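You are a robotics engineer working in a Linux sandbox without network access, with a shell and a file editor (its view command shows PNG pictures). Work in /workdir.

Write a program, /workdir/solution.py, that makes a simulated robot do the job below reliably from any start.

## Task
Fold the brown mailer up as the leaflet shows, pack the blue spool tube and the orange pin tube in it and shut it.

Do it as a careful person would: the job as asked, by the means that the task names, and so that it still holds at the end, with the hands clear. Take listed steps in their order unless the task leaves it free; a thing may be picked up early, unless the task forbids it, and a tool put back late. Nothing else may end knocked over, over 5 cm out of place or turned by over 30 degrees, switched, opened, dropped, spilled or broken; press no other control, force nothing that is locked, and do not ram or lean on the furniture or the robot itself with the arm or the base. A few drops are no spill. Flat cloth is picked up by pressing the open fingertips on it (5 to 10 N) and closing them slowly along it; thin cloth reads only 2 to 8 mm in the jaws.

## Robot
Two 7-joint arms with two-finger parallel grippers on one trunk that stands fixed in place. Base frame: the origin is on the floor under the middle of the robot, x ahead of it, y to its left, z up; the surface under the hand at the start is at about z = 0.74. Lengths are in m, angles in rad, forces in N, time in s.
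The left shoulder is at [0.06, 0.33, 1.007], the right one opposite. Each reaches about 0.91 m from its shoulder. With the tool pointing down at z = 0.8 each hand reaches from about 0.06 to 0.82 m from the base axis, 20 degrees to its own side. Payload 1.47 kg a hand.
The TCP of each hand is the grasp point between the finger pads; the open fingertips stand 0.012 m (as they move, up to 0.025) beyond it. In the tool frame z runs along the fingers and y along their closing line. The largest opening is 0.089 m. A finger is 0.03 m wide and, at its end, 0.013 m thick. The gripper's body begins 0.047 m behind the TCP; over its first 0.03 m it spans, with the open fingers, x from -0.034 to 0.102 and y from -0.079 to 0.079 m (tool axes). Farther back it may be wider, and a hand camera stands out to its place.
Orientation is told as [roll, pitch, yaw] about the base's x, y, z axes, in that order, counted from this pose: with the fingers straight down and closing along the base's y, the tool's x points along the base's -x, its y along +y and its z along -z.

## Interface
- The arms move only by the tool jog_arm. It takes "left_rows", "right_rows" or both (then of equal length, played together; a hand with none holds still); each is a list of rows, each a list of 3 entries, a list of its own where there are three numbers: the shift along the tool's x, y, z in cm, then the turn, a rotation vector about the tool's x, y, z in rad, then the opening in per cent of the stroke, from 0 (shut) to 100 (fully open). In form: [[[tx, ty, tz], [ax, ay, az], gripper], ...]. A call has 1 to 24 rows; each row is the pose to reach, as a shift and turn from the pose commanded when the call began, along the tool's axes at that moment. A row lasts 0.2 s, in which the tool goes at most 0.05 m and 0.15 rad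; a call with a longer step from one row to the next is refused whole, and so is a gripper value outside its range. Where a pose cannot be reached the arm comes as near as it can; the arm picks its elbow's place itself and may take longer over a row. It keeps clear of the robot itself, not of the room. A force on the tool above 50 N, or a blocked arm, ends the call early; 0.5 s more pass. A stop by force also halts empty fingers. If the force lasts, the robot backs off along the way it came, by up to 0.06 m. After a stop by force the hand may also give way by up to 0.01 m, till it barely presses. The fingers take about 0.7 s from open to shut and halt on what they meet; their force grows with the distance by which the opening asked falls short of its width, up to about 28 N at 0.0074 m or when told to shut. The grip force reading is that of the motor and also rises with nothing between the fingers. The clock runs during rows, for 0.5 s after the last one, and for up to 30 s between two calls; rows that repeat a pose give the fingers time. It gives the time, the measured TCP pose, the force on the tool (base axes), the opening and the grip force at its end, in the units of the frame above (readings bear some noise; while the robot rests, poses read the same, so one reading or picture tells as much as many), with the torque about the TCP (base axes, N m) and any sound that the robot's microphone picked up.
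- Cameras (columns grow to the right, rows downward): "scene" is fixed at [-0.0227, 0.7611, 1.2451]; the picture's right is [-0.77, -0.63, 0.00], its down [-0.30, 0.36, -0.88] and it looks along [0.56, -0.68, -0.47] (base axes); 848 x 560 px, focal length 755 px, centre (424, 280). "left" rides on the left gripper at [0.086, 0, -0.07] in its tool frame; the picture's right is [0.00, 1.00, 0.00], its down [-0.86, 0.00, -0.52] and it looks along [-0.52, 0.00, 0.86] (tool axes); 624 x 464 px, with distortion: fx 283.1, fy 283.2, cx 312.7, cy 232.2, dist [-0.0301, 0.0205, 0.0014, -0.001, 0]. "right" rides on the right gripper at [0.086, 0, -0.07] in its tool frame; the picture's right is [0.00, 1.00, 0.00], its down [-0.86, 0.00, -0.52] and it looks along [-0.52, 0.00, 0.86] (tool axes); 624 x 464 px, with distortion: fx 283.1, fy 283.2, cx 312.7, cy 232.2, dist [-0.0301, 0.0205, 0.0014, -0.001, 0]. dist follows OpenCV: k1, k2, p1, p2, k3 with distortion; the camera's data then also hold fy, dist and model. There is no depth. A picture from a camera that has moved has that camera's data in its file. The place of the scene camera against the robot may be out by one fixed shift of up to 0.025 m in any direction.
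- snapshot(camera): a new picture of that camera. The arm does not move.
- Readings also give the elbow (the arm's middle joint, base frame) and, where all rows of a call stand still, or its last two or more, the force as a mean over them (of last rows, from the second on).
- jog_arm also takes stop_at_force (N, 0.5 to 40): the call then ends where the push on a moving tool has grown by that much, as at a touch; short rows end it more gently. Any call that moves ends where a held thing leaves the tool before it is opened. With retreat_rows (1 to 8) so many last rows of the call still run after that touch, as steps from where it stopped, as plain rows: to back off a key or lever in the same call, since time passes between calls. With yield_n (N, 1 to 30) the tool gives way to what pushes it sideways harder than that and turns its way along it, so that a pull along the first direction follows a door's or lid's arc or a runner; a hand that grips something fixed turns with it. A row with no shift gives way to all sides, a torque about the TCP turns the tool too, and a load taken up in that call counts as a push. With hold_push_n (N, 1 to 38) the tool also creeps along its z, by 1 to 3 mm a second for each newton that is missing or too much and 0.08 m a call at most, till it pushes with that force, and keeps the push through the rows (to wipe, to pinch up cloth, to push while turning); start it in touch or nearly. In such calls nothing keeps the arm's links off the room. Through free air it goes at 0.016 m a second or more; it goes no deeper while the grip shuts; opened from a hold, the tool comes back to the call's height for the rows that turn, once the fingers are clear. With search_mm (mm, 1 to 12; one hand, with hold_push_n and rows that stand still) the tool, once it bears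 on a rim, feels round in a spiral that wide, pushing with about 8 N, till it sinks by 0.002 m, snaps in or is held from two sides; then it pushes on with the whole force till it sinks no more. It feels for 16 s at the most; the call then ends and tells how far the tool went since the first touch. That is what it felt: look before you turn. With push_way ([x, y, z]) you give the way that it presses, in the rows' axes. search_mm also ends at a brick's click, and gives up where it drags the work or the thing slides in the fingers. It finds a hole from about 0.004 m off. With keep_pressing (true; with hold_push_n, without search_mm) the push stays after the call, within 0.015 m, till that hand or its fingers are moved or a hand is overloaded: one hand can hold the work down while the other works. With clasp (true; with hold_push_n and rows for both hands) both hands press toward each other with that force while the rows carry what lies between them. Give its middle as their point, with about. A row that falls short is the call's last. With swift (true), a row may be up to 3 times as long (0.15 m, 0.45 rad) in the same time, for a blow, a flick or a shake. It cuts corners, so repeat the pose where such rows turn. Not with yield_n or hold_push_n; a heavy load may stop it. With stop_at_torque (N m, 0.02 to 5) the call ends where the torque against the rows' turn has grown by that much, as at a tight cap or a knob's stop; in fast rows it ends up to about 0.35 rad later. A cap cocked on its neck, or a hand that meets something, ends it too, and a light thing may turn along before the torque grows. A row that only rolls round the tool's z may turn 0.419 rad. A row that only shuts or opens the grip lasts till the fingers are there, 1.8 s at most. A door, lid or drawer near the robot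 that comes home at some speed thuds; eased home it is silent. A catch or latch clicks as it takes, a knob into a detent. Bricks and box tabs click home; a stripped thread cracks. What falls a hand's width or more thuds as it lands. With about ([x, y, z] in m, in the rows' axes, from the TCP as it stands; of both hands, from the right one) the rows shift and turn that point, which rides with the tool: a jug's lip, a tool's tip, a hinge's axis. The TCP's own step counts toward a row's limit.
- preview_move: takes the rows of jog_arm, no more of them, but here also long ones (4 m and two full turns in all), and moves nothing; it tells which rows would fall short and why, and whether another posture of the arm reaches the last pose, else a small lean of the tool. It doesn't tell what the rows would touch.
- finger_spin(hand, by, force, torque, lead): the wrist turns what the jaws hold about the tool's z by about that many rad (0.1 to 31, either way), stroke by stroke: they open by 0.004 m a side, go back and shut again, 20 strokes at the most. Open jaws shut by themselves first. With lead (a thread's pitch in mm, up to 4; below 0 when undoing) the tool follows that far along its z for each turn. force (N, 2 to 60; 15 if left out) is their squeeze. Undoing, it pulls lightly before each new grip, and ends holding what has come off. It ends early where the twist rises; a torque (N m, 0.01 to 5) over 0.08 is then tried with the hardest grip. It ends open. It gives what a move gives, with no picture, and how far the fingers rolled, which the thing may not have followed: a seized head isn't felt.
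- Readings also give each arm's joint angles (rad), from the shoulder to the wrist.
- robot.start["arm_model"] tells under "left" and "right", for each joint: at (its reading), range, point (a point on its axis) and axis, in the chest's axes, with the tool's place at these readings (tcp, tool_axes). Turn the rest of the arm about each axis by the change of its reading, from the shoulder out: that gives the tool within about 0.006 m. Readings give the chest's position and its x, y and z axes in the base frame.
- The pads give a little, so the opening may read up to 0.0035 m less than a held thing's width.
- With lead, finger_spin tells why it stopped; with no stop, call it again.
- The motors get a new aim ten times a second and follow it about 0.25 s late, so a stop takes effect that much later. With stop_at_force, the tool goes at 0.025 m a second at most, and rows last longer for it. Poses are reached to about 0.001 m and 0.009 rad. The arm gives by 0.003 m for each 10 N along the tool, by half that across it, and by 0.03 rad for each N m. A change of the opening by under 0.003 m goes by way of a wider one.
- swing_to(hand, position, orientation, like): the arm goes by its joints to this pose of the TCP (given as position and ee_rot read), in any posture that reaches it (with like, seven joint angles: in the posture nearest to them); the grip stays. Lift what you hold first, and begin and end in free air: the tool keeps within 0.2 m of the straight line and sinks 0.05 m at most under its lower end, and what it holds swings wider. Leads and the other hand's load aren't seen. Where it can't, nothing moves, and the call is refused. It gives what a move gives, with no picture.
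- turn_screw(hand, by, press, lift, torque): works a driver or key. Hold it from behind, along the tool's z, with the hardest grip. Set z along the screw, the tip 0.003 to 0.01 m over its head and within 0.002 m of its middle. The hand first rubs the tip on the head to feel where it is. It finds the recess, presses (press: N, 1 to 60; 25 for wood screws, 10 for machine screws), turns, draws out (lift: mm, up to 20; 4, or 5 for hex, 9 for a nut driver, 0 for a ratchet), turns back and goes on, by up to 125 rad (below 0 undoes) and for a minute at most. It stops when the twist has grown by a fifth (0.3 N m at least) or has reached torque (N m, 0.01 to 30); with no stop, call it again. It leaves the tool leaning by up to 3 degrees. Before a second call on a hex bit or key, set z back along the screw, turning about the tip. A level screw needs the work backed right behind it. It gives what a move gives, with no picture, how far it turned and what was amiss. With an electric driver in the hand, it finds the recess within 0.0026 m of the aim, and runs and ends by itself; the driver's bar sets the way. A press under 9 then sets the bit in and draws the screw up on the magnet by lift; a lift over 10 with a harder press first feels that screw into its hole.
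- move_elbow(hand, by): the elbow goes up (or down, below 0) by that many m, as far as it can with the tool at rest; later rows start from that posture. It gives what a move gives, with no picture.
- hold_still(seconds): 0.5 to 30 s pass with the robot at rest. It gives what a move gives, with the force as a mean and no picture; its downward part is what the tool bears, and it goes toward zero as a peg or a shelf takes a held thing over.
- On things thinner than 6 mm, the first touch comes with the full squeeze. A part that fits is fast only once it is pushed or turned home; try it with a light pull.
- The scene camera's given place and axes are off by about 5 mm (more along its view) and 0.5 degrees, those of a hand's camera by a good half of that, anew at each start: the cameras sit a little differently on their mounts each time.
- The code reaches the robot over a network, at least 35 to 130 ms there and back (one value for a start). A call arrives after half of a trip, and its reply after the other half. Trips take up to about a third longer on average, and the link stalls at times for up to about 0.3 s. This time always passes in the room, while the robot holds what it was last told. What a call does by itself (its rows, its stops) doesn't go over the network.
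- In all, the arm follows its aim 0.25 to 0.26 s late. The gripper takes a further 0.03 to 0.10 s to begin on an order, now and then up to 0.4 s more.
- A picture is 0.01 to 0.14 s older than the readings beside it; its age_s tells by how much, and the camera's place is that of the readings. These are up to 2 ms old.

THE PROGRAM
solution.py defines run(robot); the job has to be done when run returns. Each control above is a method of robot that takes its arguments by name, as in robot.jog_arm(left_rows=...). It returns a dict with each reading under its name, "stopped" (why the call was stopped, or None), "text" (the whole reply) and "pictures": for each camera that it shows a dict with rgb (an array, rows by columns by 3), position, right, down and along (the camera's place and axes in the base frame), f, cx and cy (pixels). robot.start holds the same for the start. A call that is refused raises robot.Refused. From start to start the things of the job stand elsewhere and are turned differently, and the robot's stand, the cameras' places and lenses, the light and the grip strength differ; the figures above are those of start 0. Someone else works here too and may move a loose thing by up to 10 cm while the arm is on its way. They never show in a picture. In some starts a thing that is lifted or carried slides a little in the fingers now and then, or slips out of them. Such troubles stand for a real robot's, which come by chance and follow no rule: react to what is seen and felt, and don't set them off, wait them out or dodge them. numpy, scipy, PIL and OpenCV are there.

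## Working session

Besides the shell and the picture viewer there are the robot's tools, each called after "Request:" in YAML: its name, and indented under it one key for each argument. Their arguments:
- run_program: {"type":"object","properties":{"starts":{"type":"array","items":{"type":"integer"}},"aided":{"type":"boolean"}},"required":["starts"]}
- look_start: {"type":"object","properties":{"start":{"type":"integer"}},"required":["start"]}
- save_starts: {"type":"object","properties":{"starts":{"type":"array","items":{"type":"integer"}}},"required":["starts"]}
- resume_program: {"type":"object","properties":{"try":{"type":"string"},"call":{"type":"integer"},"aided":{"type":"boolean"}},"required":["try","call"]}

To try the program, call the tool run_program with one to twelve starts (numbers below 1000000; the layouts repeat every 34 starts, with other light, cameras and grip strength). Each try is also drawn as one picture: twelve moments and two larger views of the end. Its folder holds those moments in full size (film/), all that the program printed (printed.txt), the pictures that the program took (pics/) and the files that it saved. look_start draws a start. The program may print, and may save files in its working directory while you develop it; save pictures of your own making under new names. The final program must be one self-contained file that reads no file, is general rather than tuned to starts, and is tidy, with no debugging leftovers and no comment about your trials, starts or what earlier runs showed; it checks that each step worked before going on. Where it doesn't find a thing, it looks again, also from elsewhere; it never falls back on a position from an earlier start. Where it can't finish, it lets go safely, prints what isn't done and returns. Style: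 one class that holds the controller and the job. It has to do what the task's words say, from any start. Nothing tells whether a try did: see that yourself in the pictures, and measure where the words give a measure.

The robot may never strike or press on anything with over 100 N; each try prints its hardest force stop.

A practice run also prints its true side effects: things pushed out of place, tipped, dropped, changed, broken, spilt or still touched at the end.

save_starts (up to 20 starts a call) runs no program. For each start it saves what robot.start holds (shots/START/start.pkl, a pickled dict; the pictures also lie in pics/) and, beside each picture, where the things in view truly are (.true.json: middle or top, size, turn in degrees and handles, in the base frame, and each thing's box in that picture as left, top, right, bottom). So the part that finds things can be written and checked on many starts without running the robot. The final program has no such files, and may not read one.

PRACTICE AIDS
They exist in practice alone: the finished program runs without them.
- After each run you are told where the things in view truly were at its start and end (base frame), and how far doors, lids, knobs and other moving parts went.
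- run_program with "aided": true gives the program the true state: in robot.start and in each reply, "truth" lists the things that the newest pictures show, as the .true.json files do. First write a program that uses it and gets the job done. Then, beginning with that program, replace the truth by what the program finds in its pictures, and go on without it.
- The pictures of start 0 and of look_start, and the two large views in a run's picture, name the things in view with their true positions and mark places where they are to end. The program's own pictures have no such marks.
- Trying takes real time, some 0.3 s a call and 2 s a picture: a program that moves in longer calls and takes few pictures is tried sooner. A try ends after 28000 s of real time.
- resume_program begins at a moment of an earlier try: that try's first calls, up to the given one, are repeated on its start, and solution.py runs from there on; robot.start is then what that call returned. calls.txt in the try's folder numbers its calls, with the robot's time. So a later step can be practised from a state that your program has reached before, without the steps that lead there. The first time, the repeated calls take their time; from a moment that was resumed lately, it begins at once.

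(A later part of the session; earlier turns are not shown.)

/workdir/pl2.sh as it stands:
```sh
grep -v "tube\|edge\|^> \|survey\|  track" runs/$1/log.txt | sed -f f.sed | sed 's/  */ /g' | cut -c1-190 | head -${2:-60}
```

Request:
run_program:
  starts: [0,14,22]
  aided: true

```text
start 0: the program ran to its end; ended at 211 s after 151 calls; force stops 2, the hardest at 50 N; side effects: none; picture: runs/072_start0/film.png
truly, at the start (base frame, m): brown mailer middle [0.44, 0.126, 0.742], turned -102.0 degrees; blue spool tube middle [0.382, 0.394, 0.753], turned 134.0 degrees; brown mailer inside top [0.444, 0.125, 0.743], turned -102.0 degrees; orange pin tube middle [0.481, -0.125, 0.753], turned 177.0 degrees; brown mailer left inner wall middle [0.478, 0.305, 0.742], turned to 0.1 degrees (shut 90.0, open 0.0); brown mailer left wall top middle [0.471, 0.273, 0.742], turned to -0.2 degrees (shut 90.0, open 0.0); brown mailer right inner wall middle [0.403, -0.053, 0.742], turned to 0.1 degrees (shut 90.0, open 0.0); brown mailer left outer wall middle [0.464, 0.241, 0.742], turned to -0.4 degrees (shut 90.0, open 0.0); brown mailer right wall top middle [0.409, -0.022, 0.742], turned to 0.1 degrees (shut 90.0, open 0.0); brown mailer right back ear middle [0.496, 0.004, 0.742], turned to 0.8 degrees (shut 90.0, open 0.0); brown mailer right outer wall middle [0.416, 0.01, 0.741], turned to 0.4 degrees (shut 90.0, open 0.0); brown mailer left front ear middle [0.384, 0.247, 0.742], turned to -0.0 degrees (shut 90.0, open 0.0); brown mailer left back ear middle [0.54, 0.215, 0.742], turned to -0.0 degrees (shut 90.0, open 0.0); brown mailer right lid wing middle [0.577, -0.004, 0.742], turned to 0.5 degrees (shut 90.0, open 0.0); brown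 mailer right front ear middle [0.34, 0.037, 0.742], turned to 0.6 degrees (shut 90.0, open 0.0); brown mailer back wall middle [0.52, 0.109, 0.742], turned to -0.0 degrees (shut 90.0, open 0.0)
truly, at the end (base frame, m): brown mailer middle [0.499, 0.13, 0.742], turned -100.0 degrees; blue spool tube middle [0.427, 0.426, 0.753], turned -180.0 degrees; brown mailer inside top [0.503, 0.129, 0.743], turned -100.0 degrees; orange pin tube middle [0.48, -0.345, 0.753], turned -180.0 degrees; brown mailer right wall top middle [0.473, -0.019, 0.741], turned to -0.1 degrees (shut 90.0, open 0.0); brown mailer left wall top middle [0.525, 0.279, 0.742], turned to -0.1 degrees (shut 90.0, open 0.0); brown mailer left outer wall middle [0.519, 0.246, 0.742], turned to 0.0 degrees (shut 90.0, open 0.0); brown mailer right inner wall middle [0.467, -0.05, 0.741], turned to 0.2 degrees (shut 90.0, open 0.0); brown mailer right outer wall middle [0.478, 0.014, 0.741], turned to -0.0 degrees (shut 90.0, open 0.0); brown mailer left inner wall middle [0.53, 0.31, 0.742], turned to 0.2 degrees (shut 90.0, open 0.0); brown mailer left front ear middle [0.439, 0.25, 0.742], turned to 0.1 degrees (shut 90.0, open 0.0); brown mailer right back ear middle [0.558, 0.011, 0.742], turned to 0.7 degrees (shut 90.0, open 0.0); brown mailer left back ear middle [0.595, 0.222, 0.742], turned to 0.3 degrees (shut 90.0, open 0.0); brown mailer right front ear middle [0.402, 0.038, 0.742], turned to 0.4 degrees (shut 90.0, open 0.0); brown mailer right lid wing middle [0.64, 0.005, 0.743], turned to 0.8 degrees (shut 90.0, open 0.0); brown mailer front wall middle [0.419, 0.144, 0.742], turned to 0.3 degrees (shut 90.0, open 0.0)
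truly, parts that move: brown mailer left inner wall turns from 90 (shut) to 0 (open) degrees: 0.1 at the start, 0.1 to 0.3 on the way, 0.2 at the end; brown mailer left wall top turns from 90 (shut) to 0 (open) degrees: -0.2 at the start, -0.3 to 0.1 on the way, -0.1 at the end; brown mailer right inner wall turns from 90 (shut) to 0 (open) degrees: 0.1 at the start, 0 to 0.3 on the way, 0.2 at the end; brown mailer left outer wall turns from 90 (shut) to 0 (open) degrees: -0.4 at the start, -0.6 to 0.2 on the way, 0 at the end; brown mailer right wall top turns from 90 (shut) to 0 (open) degrees: 0.1 at the start, -0.1 to 0.1 on the way, -0.1 at the end; brown mailer right back ear turns from 90 (shut) to 0 (open) degrees: 0.8 at the start, 0.5 to 1 on the way, 0.7 at the end; brown mailer right outer wall turns from 90 (shut) to 0 (open) degrees: 0.4 at the start, -0.4 to 0.5 on the way, -0 at the end; brown mailer left front ear turns from 90 (shut) to 0 (open) degrees: -0 at the start, -0 to 0.2 on the way, 0.1 at the end

start 14: the program ran to its end; ended at 285 s after 243 calls; force stops 0; side effects: none; picture: runs/072_start14/film.png
truly, at the start (base frame, m): brown mailer middle [0.492, -0.027, 0.742], turned -88.0 degrees; blue spool tube middle [0.482, 0.264, 0.753], turned 66.0 degrees; brown mailer inside top [0.496, -0.027, 0.744], turned -88.0 degrees; orange pin tube middle [0.416, -0.441, 0.753], turned 117.0 degrees; brown mailer left inner wall middle [0.485, 0.155, 0.742], turned to 0.1 degrees (shut 90.0, open 0.0); brown mailer left wall top middle [0.487, 0.123, 0.742], turned to 0.1 degrees (shut 90.0, open 0.0); brown mailer left front ear middle [0.409, 0.077, 0.742], turned to 1.2 degrees (shut 90.0, open 0.0);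 brown mailer left outer wall middle [0.488, 0.09, 0.742], turned to 0.8 degrees (shut 90.0, open 0.0); brown mailer left back ear middle [0.568, 0.083, 0.742], turned to 0.6 degrees (shut 90.0, open 0.0); brown mailer front wall middle [0.412, -0.031, 0.742], turned to -0.0 degrees (shut 90.0, open 0.0); brown mailer left lid wing middle [0.649, 0.077, 0.742], turned to 0.6 degrees (shut 90.0, open 0.0); brown mailer back wall middle [0.574, -0.024, 0.742], turned to -0.0 degrees (shut 90.0, open 0.0); brown mailer right front ear middle [0.417, -0.138, 0.743], turned to -0.0 degrees (shut 90.0, open 0.0); brown mailer right inner wall middle [0.5, -0.21, 0.744], turned to -0.0 degrees (shut 90.0, open 0.0); brown mailer right wall top middle [0.498, -0.178, 0.743], turned to -0.1 degrees (shut 90.0, open 0.0); brown mailer right outer wall middle [0.497, -0.145, 0.743], turned to -0.4 degrees (shut 90.0, open 0.0)
truly, at the end (base frame, m): brown mailer middle [0.466, -0.022, 0.742], turned -89.0 degrees; blue spool tube middle [0.478, 0.425, 0.753], turned 180.0 degrees; brown mailer inside top [0.47, -0.022, 0.744], turned -89.0 degrees; orange pin tube middle [0.416, -0.441, 0.753], turned 117.0 degrees; brown mailer right wall top middle [0.468, -0.173, 0.744], turned to -0.1 degrees (shut 90.0, open 0.0); brown mailer left wall top middle [0.463, 0.129, 0.742], turned to 0.1 degrees (shut 90.0, open 0.0); brown mailer right inner wall middle [0.469, -0.205, 0.744], turned to -0.1 degrees (shut 90.0, open 0.0); brown mailer right outer wall middle [0.468, -0.14, 0.743], turned to -0.4 degrees (shut 90.0, open 0.0); brown mailer left outer wall middle [0.464, 0.096, 0.742], turned to 0.6 degrees (shut 90.0, open 0.0); brown mailer left inner wall middle [0.463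, 0.16, 0.742], turned to 0.0 degrees (shut 90.0, open 0.0); brown mailer left back ear middle [0.543, 0.086, 0.742], turned to 0.7 degrees (shut 90.0, open 0.0); brown mailer right back ear middle [0.547, -0.128, 0.744], turned to -0.0 degrees (shut 90.0, open 0.0); brown mailer right front ear middle [0.388, -0.131, 0.744], turned to -0.0 degrees (shut 90.0, open 0.0); brown mailer left front ear middle [0.384, 0.084, 0.742], turned to 1.0 degrees (shut 90.0, open 0.0); brown mailer left lid wing middle [0.625, 0.079, 0.742], turned to 0.6 degrees (shut 90.0, open 0.0); brown mailer right lid wing middle [0.628, -0.118, 0.743], turned to -1.4 degrees (shut 90.0, open 0.0)
truly, parts that move: brown mailer left inner wall turns from 90 (shut) to 0 (open) degrees: 0.1 at the start, 0 to 0.1 on the way, 0 at the end; brown mailer left wall top turns from 90 (shut) to 0 (open) degrees: 0.1 at the start, 0.1 to 0.1 on the way, 0.1 at the end; brown mailer left front ear turns from 90 (shut) to 0 (open) degrees: 1.2 at the start, 1 to 1.2 on the way, 1 at the end; brown mailer left outer wall turns from 90 (shut) to 0 (open) degrees: 0.8 at the start, 0.6 to 0.8 on the way, 0.6 at the end; brown mailer left back ear turns from 90 (shut) to 0 (open) degrees: 0.6 at the start, 0.6 to 0.8 on the way, 0.7 at the end; brown mailer front wall turns from 90 (shut) to 0 (open) degrees: -0 at the start, -0 to -0 on the way, -0 at the end; brown mailer left lid wing turns from 90 (shut) to 0 (open) degrees: 0.6 at the start, 0.6 to 0.7 on the way, 0.6 at the end; brown mailer back wall turns from 90 (shut) to 0 (open) degrees: -0 at the start, -0.1 to -0 on the way, -0.1 at the end

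start 22: the program ran to its end; ended at 202 s after 152 calls; force stops 2, the hardest at 50 N; side effects: none; picture: runs/072_start22/film.png
truly, at the start (base frame, m): brown mailer middle [0.474, 0.183, 0.742], turned -119.0 degrees; blue spool tube middle [0.413, 0.409, 0.753], turned -59.0 degrees; brown mailer inside top [0.477, 0.181, 0.744], turned -119.0 degrees; orange pin tube middle [0.483, -0.335, 0.753], turned -20.0 degrees; brown mailer right back ear middle [0.491, 0.051, 0.742], turned to 0.9 degrees (shut 90.0, open 0.0); brown mailer right lid wing middle [0.566, 0.019, 0.742], turned to 0.6 degrees (shut 90.0, open 0.0); brown mailer right inner wall middle [0.385, 0.023, 0.742], turned to 0.1 degrees (shut 90.0, open 0.0); brown mailer right wall top middle [0.4, 0.051, 0.742], turned to 0.1 degrees (shut 90.0, open 0.0); brown mailer right outer wall middle [0.416, 0.08, 0.742], turned to 0.7 degrees (shut 90.0, open 0.0); brown mailer back wall middle [0.545, 0.144, 0.742], turned to -0.0 degrees (shut 90.0, open 0.0); brown mailer lid middle [0.614, 0.105, 0.743], turned to 0.2 degrees (shut 90.0, open 0.0); brown mailer right front ear middle [0.352, 0.128, 0.742], turned to 0.8 degrees (shut 90.0, open 0.0); brown mailer tuck flap middle [0.68, 0.069, 0.744], turned to 1.7 degrees (shut 90.0, open 0.0); brown mailer front wall middle [0.403, 0.222, 0.742], turned to -0.0 degrees (shut 90.0, open 0.0); leaflet middle [0.782, 0.045, 0.873], turned -101.0 degrees; brown mailer left front ear middle [0.456, 0.316, 0.743], turned to -0.0 degrees (shut 90.0, open 0.0)
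truly, at the end (base frame, m): brown mailer middle [0.504, 0.121, 0.742], turned -104.0 degrees; blue spool tube middle [0.478, 0.445, 0.753], turned 0.0 degrees; brown mailer inside top [0.508, 0.12, 0.743], turned -104.0 degrees; orange pin tube middle [0.48, -0.345, 0.753], turned 0.0 degrees; brown mailer right wall top middle [0.467, -0.025, 0.742], turned to -0.1 degrees (shut 90.0, open 0.0); brown mailer left wall top middle [0.542, 0.268, 0.741], turned to -0.1 degrees (shut 90.0, open 0.0); brown mailer left outer wall middle [0.534, 0.236, 0.742], turned to -0.2 degrees (shut 90.0, open 0.0); brown mailer right outer wall middle [0.475, 0.007, 0.742], turned to 0.1 degrees (shut 90.0, open 0.0); brown mailer right inner wall middle [0.459, -0.056, 0.742], turned to 0.2 degrees (shut 90.0, open 0.0); brown mailer left front ear middle [0.454, 0.245, 0.742], turned to 0.3 degrees (shut 90.0, open 0.0); brown mailer left inner wall middle [0.55, 0.298, 0.741], turned to 0.2 degrees (shut 90.0, open 0.0); brown mailer right back ear middle [0.555, -0.002, 0.742], turned to 0.3 degrees (shut 90.0, open 0.0); brown mailer left back ear middle [0.608, 0.206, 0.742], turned to 0.4 degrees (shut 90.0, open 0.0); brown mailer right front ear middle [0.4, 0.037, 0.742], turned to 0.3 degrees (shut 90.0, open 0.0); brown mailer right lid wing middle [0.635, -0.014, 0.742], turned to -1.1 degrees (shut 90.0, open 0.0); brown mailer front wall middle [0.426, 0.142, 0.742], turned to 0.4 degrees (shut 90.0, open 0.0)
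truly, parts that move: brown mailer right back ear turns from 90 (shut) to 0 (open) degrees: 0.9 at the start, 0.3 to 1.2 on the way, 0.3 at the end; brown mailer right lid wing turns from 90 (shut) to 0 (open) degrees: 0.6 at the start, -2.7 to 1.4 on the way, -1.1 at the end; brown mailer right inner wall turns from 90 (shut) to 0 (open) degrees: 0.1 at the start, 0 to 0.3 on the way, 0.2 at the end; brown mailer right wall top turns from 90 (shut) to 0 (open) degrees: 0.1 at the start, -0.1 to 0.2 on the way, -0.1 at the end; brown mailer right outer wall turns from 90 (shut) to 0 (open) degrees: 0.7 at the start, -0.5 to 1 on the way, 0.1 at the end; brown mailer back wall turns from 90 (shut) to 0 (open) degrees: -0 at the start, -0.1 to 0.5 on the way, 0.4 at the end; brown mailer lid turns from 90 (shut) to 0 (open) degrees: 0.2 at the start, -0.9 to 1.1 on the way, 0.6 at the end; brown mailer right front ear turns from 90 (shut) to 0 (open) degrees: 0.8 at the start, 0.3 to 1 on the way, 0.3 at the end
```

```bash
cd /workdir && for s in 0 14 22; do sh pl2.sh 072_start$s 30; done
```

```text
t21 start B(-124 456 -12) lF(0 1 0) T0.0 (148 -7) z219.8 a0 rF(-1 1 -0) T0.0 (145 55) z220.1 a0
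PRY sunk 46 askew 0.2
t96 7:0.14 B(-96 469 -4) L(-32 771 -4) fl 53 53 lF(2 -6 11) T0.2 (144 201) z0.5 a-28 rF(2 -5 10) T0.2 (146 199) z0.1 a-27
t101 7:0.71 B(-97 473 -5) L(-32 776 -4) fl 53 51 lF(5 -1 10) T0.2 (132 200) z0.3 a-29 rF(4 1 9) T0.2 (129 202) z0.3 a-27
t106 8:0.25 B(-95 468 -4) L(-31 775 -5) fl 46 48 lF(3 2 5) T0.1 (115 206) z0.5 a-26 rF(5 3 11) T0.3 (118 205) z0.4 a-25
t112 8:0.75 B(-96 461 -4) L(-32 773 -5) fl 41 43 lF(6 3 8) T0.3 (108 210) z0.5 a-21 rF(9 -2 18) T0.5 (111 208) z0.3 a-21
 114 draw_out:1027 lF(-1 2 3) g0.0 rF(0 -1 4) g0.1 row 3 (right hand): 50 N 
 SETBACK row 3 (right hand): the force on the tool passed 
t142 after sunk 46 B(-91 475 -4) lF(-0 -0 0) T0.0 (150 -6) z220.2 a-0 rF(-0 -0 0) T0.0 (149 16) z219.6 a-0
PRY sunk 46 askew 0.3
t156 7:0.14 B(-90 483 -4) L(-31 785 -4) fl 53 53 lF(1 -4 8) T0.2 (145 199) z0.3 a-28 rF(1 -5 11) T0.2 (144 201) z0.3 a-28
t161 7:0.71 B(-89 486 -3) L(-32 790 -4) fl 50 52 lF(5 -1 8) T0.2 (129 203) z0.1 a-29 rF(5 -1 11) T0.3 (132 200) z0.5 a-28
t166 8:0.25 B(-92 482 -4) L(-32 790 -4) fl 47 47 lF(5 2 11) T0.4 (117 205) z0.3 a-27 rF(3 2 12) T0.2 (117 206) z0.5 a-25
t171 8:0.75 B(-89 475 -3) L(-32 787 -4) fl 42 44 lF(7 -2 21) T0.3 (109 210) z0.6 a-21 rF(6 2 10) T0.3 (111 208) z0.5 a-21
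t176 8:0.25 B(-92 467 -4) L(-32 786 -4) fl 36 36 lF(5 0 15) T0.2 (100 214) z0.1 a-17 rF(4 2 9) T0.4 (100 214) z0.4 a-16 tuck=4
 181 draw_out:1027 lF(0 0 1) g0.0 rF(-0 1 1) g0.1 row 3 (left hand): 50 N 
 SETBACK row 3 (left hand): the force on the tool passed i
t210 after sunk -100 B(-130 499 -10) lF(-0 -1 0) T0.0 (137 -28) z219.9 a0 rF(-0 -1 -1) T0.0 (158 24) z219.8 a0
FREE
== end t=210 real=357
t16 start B(27 492 2) lF(-0 -1 0) T0.1 (149 2) z220.3 a0 rF(-0 1 -0) T0.0 (152 -7) z219.8 a0
PRY sunk 22 askew 1.0
t72 7:0.14 B(23 499 1) L(72 833 2) fl 27 25 lF(-2 -4 8) T0.1 (123 224) z0.1 a-28 rF(1 -7 11) T0.2 (125 229) z0.5 a-28
t77 7:0.71 B(23 504 2) L(71 837 2) fl 27 27 lF(3 -5 10) T0.2 (119 225) z0.5 a-27 rF(3 -5 10) T0.1 (128 226) z0.5 a-28
t82 8:0.25 B(23 507 2) L(69 841 2) fl 26 26 lF(6 1 11) T0.3 (115 225) z0.2 a-26 rF(6 -1 12) T0.3 (123 226) z0.3 a-27
t86 8:0.75 B(23 508 2) L(69 841 2) fl 27 27 lF(6 4 12) T0.2 (106 218) z0.2 a-21 rF(5 3 13) T0.2 (113 219) z0.3 a-21
t91 8:0.25 B(23 508 2) L(69 841 2) fl 27 27 lF(7 2 13) T0.2 (97 214) z0.1 a-16 rF(7 3 12) T0.2 (107 215) z-0.1 a-16
t96 8:0.75 B(28 503 3) L(71 836 3) fl 28 28 lF(7 3 12) T0.1 (91 217) z0.2 a-13 rF(8 2 13) T0.2 (98 215) z-0.0 a-13
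t101 25:0.08 B(28 499 2) L(74 832 2) fl 27 27 lF(12 6 17) T0.2 (91 218) z-0.1 a-10 rF(9 7 17) T0.2 (90 219) z-0.0 a-10
t106 25:0.24 B(29 498 2) L(73 831 2) fl 27 27 lF(10 8 21) T0.7 (89 216) z0.0 a-8 rF(12 7 22) T1.0 (88 218) z-0.1 a-8
t110 25:0.37 B(28 498 2) L(73 831 2) fl 27 27 lF(6 0 24) T1.1 (86 209) z1.7 a-6 rF(10 6 22) T2.0 (88 216) z1.3 a-7
t115 25:0.40 B(27 497 2) L(73 831 2) fl 26 26 lF(-1 5 22) T0.7 (86 207) z1.8 a-5 rF(6 7 22) T2.2 (89 216) z1.3 a-7
t120 25:0.42 B(26 496 2) L(73 830 2) fl 26 26 lF(-7 6 22) T0.4 (86 205) z1.7 a-5 rF(3 7 22) T2.2 (90 215) z1.7 a-6
t125 25:0.54 B(26 496 2) L(73 830 2) fl 26 26 lF(-7 7 24) T0.4 (88 202) z1.7 a-5 rF(6 1 23) T1.1 (91 205) z3.1 a-4
t130 25:0.70 B(26 496 2) L(73 830 2) fl 26 26 lF(2 5 23) T0.9 (90 198) z1.8 a-3 rF(6 3 23) T1.1 (91 200) z3.1 a-2
t134 25:0.84 B(26 496 2) L(73 830 2) fl 26 26 lF(12 -3 25) T1.9 (89 194) z1.8 a-2 rF(4 1 23) T1.4 (91 194) z2.9 a-1
t144 25:0.98 B(26 496 2) L(73 830 2) fl 26 26 lF(10 -2 24) T1.8 (86 188) z1.9 a0 rF(5 1 23) T1.6 (91 189) z3.0 a1
t181 after sunk 21 B(24 478 1) lF(-1 0 -1) T0.0 (149 4) z219.5 a0 rF(0 -0 0) T0.0 (151 -0) z219.9 a0
PRY sunk 21 askew 0.5
t201 7:1.00 B(22 492 1) L(74 825 1) fl 26 26 lF(4 -5 12) T0.2 (120 226) z0.3 a-28 rF(5 -1 9) T0.2 (124 226) z0.5 a-28
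t219 8:1.00 B(24 486 1) L(76 818 1) fl 27 27 lF(11 3 14) T0.2 (91 218) z-0.0 a-11 rF(7 4 12) T0.1 (91 218) z-0.0 a-10
t238 25:0.61 B(25 484 1) L(75 816 1) fl 27 27 lF(-4 7 23) T0.5 (89 199) z1.7 a-4 rF(-1 4 24) T0.6 (87 200) z3.0 a-3
t285 after sunk 22 B(22 466 1) lF(-0 -1 1) T0.0 (149 17) z219.8 a0 rF(0 0 -0) T0.0 (151 11) z220.0 a0
== end t=285 real=349
t17 start B(-183 483 -30) lF(-1 0 -1) T0.0 (74 -46) z219.8 a0 rF(1 -1 -0) T0.0 (186 104) z219.5 a-0
PRY sunk 46 askew 2.0
t91 7:0.14 B(-118 491 -13) L(-46 789 -13) fl 52 52 lF(2 -4 8) T0.2 (147 200) z0.3 a-29 rF(2 -6 12) T0.2 (143 201) z0.4 a-25
t96 7:0.71 B(-117 496 -13) L(-46 794 -13) fl 52 52 lF(6 -0 9) T0.2 (131 200) z0.3 a-30 rF(5 0 9) T0.2 (129 201) z0.3 a-25
t101 8:0.25 B(-119 492 -13) L(-46 794 -13) fl 48 48 lF(4 3 12) T0.1 (117 206) z0.5 a-27 rF(4 3 13) T0.2 (118 206) z0.3 a-24
t106 8:0.75 B(-122 484 -13) L(-47 790 -13) fl 43 43 lF(8 -1 17) T0.2 (109 209) z0.3 a-22 rF(7 2 11) T0.3 (112 209) z0.3 a-19
t111 8:0.25 B(-124 478 -14) L(-44 789 -14) fl 37 37 lF(4 5 13) T0.2 (101 212) z0.3 a-16 rF(3 0 13) T0.1 (97 213) z0.4 a-16 tuck=5
 112 draw_out:1027 lF(-1 -1 4) g0.0 rF(-1 0 6) g0.0 row 2 (right hand): 50 N 
 SETBACK row 2 (right hand): the force on the tool passed 
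t139 after sunk 49 B(-116 493 -13) lF(0 0 0) T0.0 (143 -36) z220.0 a-0 rF(0 -0 0) T0.0 (150 31) z220.0 a-0
PRY sunk 49 askew -0.3
t153 7:0.14 B(-113 501 -13) L(-42 799 -13) fl 52 52 lF(1 -6 10) T0.2 (148 200) z0.6 a-29 rF(1 -5 10) T0.2 (142 201) z0.4 a-25
t158 7:0.71 B(-113 505 -13) L(-42 803 -13) fl 52 52 lF(5 0 9) T0.2 (131 201) z0.4 a-30 rF(7 -1 13) T0.2 (129 202) z0.4 a-25
t163 8:0.25 B(-114 500 -13) L(-42 802 -13) fl 48 48 lF(4 2 10) T0.2 (119 206) z2.0 a-27 rF(5 1 15) T0.2 (115 207) z0.2 a-24
t168 8:0.75 B(-118 494 -13) L(-43 800 -13) fl 43 43 lF(7 2 11) T0.2 (110 209) z0.4 a-21 rF(6 3 11) T0.3 (110 209) z0.3 a-20
 173 draw_out:1027 lF(-1 0 2) g0.0 rF(0 0 2) g0.0 row 3 (left hand): 50 N 
 SETBACK row 3 (left hand): the force on the tool passed i
t201 after sunk 47 B(-121 504 -14) lF(0 -1 0) T0.0 (145 -36) z219.7 a0 rF(0 -0 -1) T0.0 (146 36) z219.5 a0
== end t=201 real=344
```

```bash
cd /workdir; ls
```

```text
__pycache__
a.pkl
avg.npy
b.pkl
build.py
calls.py
col.pkl
core0.py
core1.py
dd.py
dev.py
dry.py
dry2.py
e1.py
e10.py
e2.py
e3.py
e4.py
e5.py
e6.py
e7.py
e8.py
e9.py
ed.py
f.sed
flatfit.pkl
geo.py
j.py
kin.py
lg.sh
mk.py
mk2.py
mont.py
opt.py
pics
pl.sh
pl2.sh
rect.py
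rp.py
runs
shots
sl.sh
solution.py
src
src_044
src_049
src_054
src_058
src_063
src_066
src_067
src_069
start0
steps.py
steps_v1.py
t1.py
t10.py
t11.py
t12.py
t13.py
t14.py
t15.py
t16.py
t17.py
t18.py
t19.py
t2.py
t20.py
t21.py
t22.py
t23.py
t24.py
t25.py
t26.py
t27.py
t28.py
t29.py
t3.py
t30.py
t31.py
t32.py
t33.py
t34.py
t35.py
t36.py
t4.py
t5.py
t6.py
t7.py
t8.py
t9.py
tr.py
view
vt.py
x1.py
x2.py
x3.py
x4.py
x5.py
x6.py
x7.py
x8.py
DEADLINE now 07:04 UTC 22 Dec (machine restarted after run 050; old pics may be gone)
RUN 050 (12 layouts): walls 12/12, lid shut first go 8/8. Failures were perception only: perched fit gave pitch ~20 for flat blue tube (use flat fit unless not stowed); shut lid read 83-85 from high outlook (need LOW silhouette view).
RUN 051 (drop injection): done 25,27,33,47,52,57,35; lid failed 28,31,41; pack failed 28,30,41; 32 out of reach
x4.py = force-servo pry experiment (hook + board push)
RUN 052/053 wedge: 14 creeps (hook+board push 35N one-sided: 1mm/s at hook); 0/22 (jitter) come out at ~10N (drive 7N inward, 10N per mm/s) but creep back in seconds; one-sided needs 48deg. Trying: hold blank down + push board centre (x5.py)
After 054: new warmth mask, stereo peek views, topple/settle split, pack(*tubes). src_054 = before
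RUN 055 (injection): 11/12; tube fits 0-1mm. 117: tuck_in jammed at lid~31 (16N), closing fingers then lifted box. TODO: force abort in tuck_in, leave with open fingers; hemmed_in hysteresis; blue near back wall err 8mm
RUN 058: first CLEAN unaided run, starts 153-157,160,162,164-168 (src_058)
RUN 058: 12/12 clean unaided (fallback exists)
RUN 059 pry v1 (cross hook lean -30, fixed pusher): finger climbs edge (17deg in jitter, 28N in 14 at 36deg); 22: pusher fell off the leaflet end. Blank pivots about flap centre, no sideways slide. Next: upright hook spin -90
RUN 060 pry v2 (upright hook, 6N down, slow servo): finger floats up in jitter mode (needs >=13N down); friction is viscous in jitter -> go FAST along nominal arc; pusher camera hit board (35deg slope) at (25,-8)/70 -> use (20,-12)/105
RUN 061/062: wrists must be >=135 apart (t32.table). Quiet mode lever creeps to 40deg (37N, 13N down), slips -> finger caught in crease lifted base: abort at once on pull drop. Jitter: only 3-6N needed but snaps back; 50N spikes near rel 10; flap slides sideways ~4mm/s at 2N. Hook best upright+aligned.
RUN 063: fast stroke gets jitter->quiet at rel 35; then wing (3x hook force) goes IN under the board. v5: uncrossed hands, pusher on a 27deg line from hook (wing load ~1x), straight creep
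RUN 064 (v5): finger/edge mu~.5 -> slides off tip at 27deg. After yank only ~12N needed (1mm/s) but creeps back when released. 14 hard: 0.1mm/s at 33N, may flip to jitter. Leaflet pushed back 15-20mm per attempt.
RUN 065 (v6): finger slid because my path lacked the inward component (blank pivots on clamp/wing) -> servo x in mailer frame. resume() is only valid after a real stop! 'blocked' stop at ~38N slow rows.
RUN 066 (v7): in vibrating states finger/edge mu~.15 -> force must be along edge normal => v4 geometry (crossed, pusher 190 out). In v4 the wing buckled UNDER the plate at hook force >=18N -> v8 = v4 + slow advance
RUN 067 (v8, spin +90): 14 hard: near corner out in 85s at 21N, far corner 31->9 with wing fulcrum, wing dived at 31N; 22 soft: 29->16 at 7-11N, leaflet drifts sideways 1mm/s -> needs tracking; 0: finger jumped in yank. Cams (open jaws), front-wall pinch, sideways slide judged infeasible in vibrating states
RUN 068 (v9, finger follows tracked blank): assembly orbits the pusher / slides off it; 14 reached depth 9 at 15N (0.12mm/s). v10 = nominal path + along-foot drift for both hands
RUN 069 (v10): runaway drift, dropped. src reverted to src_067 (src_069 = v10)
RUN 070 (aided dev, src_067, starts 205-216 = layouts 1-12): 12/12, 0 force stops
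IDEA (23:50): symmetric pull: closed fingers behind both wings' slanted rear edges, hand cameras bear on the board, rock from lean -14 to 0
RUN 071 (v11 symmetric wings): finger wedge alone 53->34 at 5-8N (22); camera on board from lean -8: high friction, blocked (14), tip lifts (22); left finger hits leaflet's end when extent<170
```

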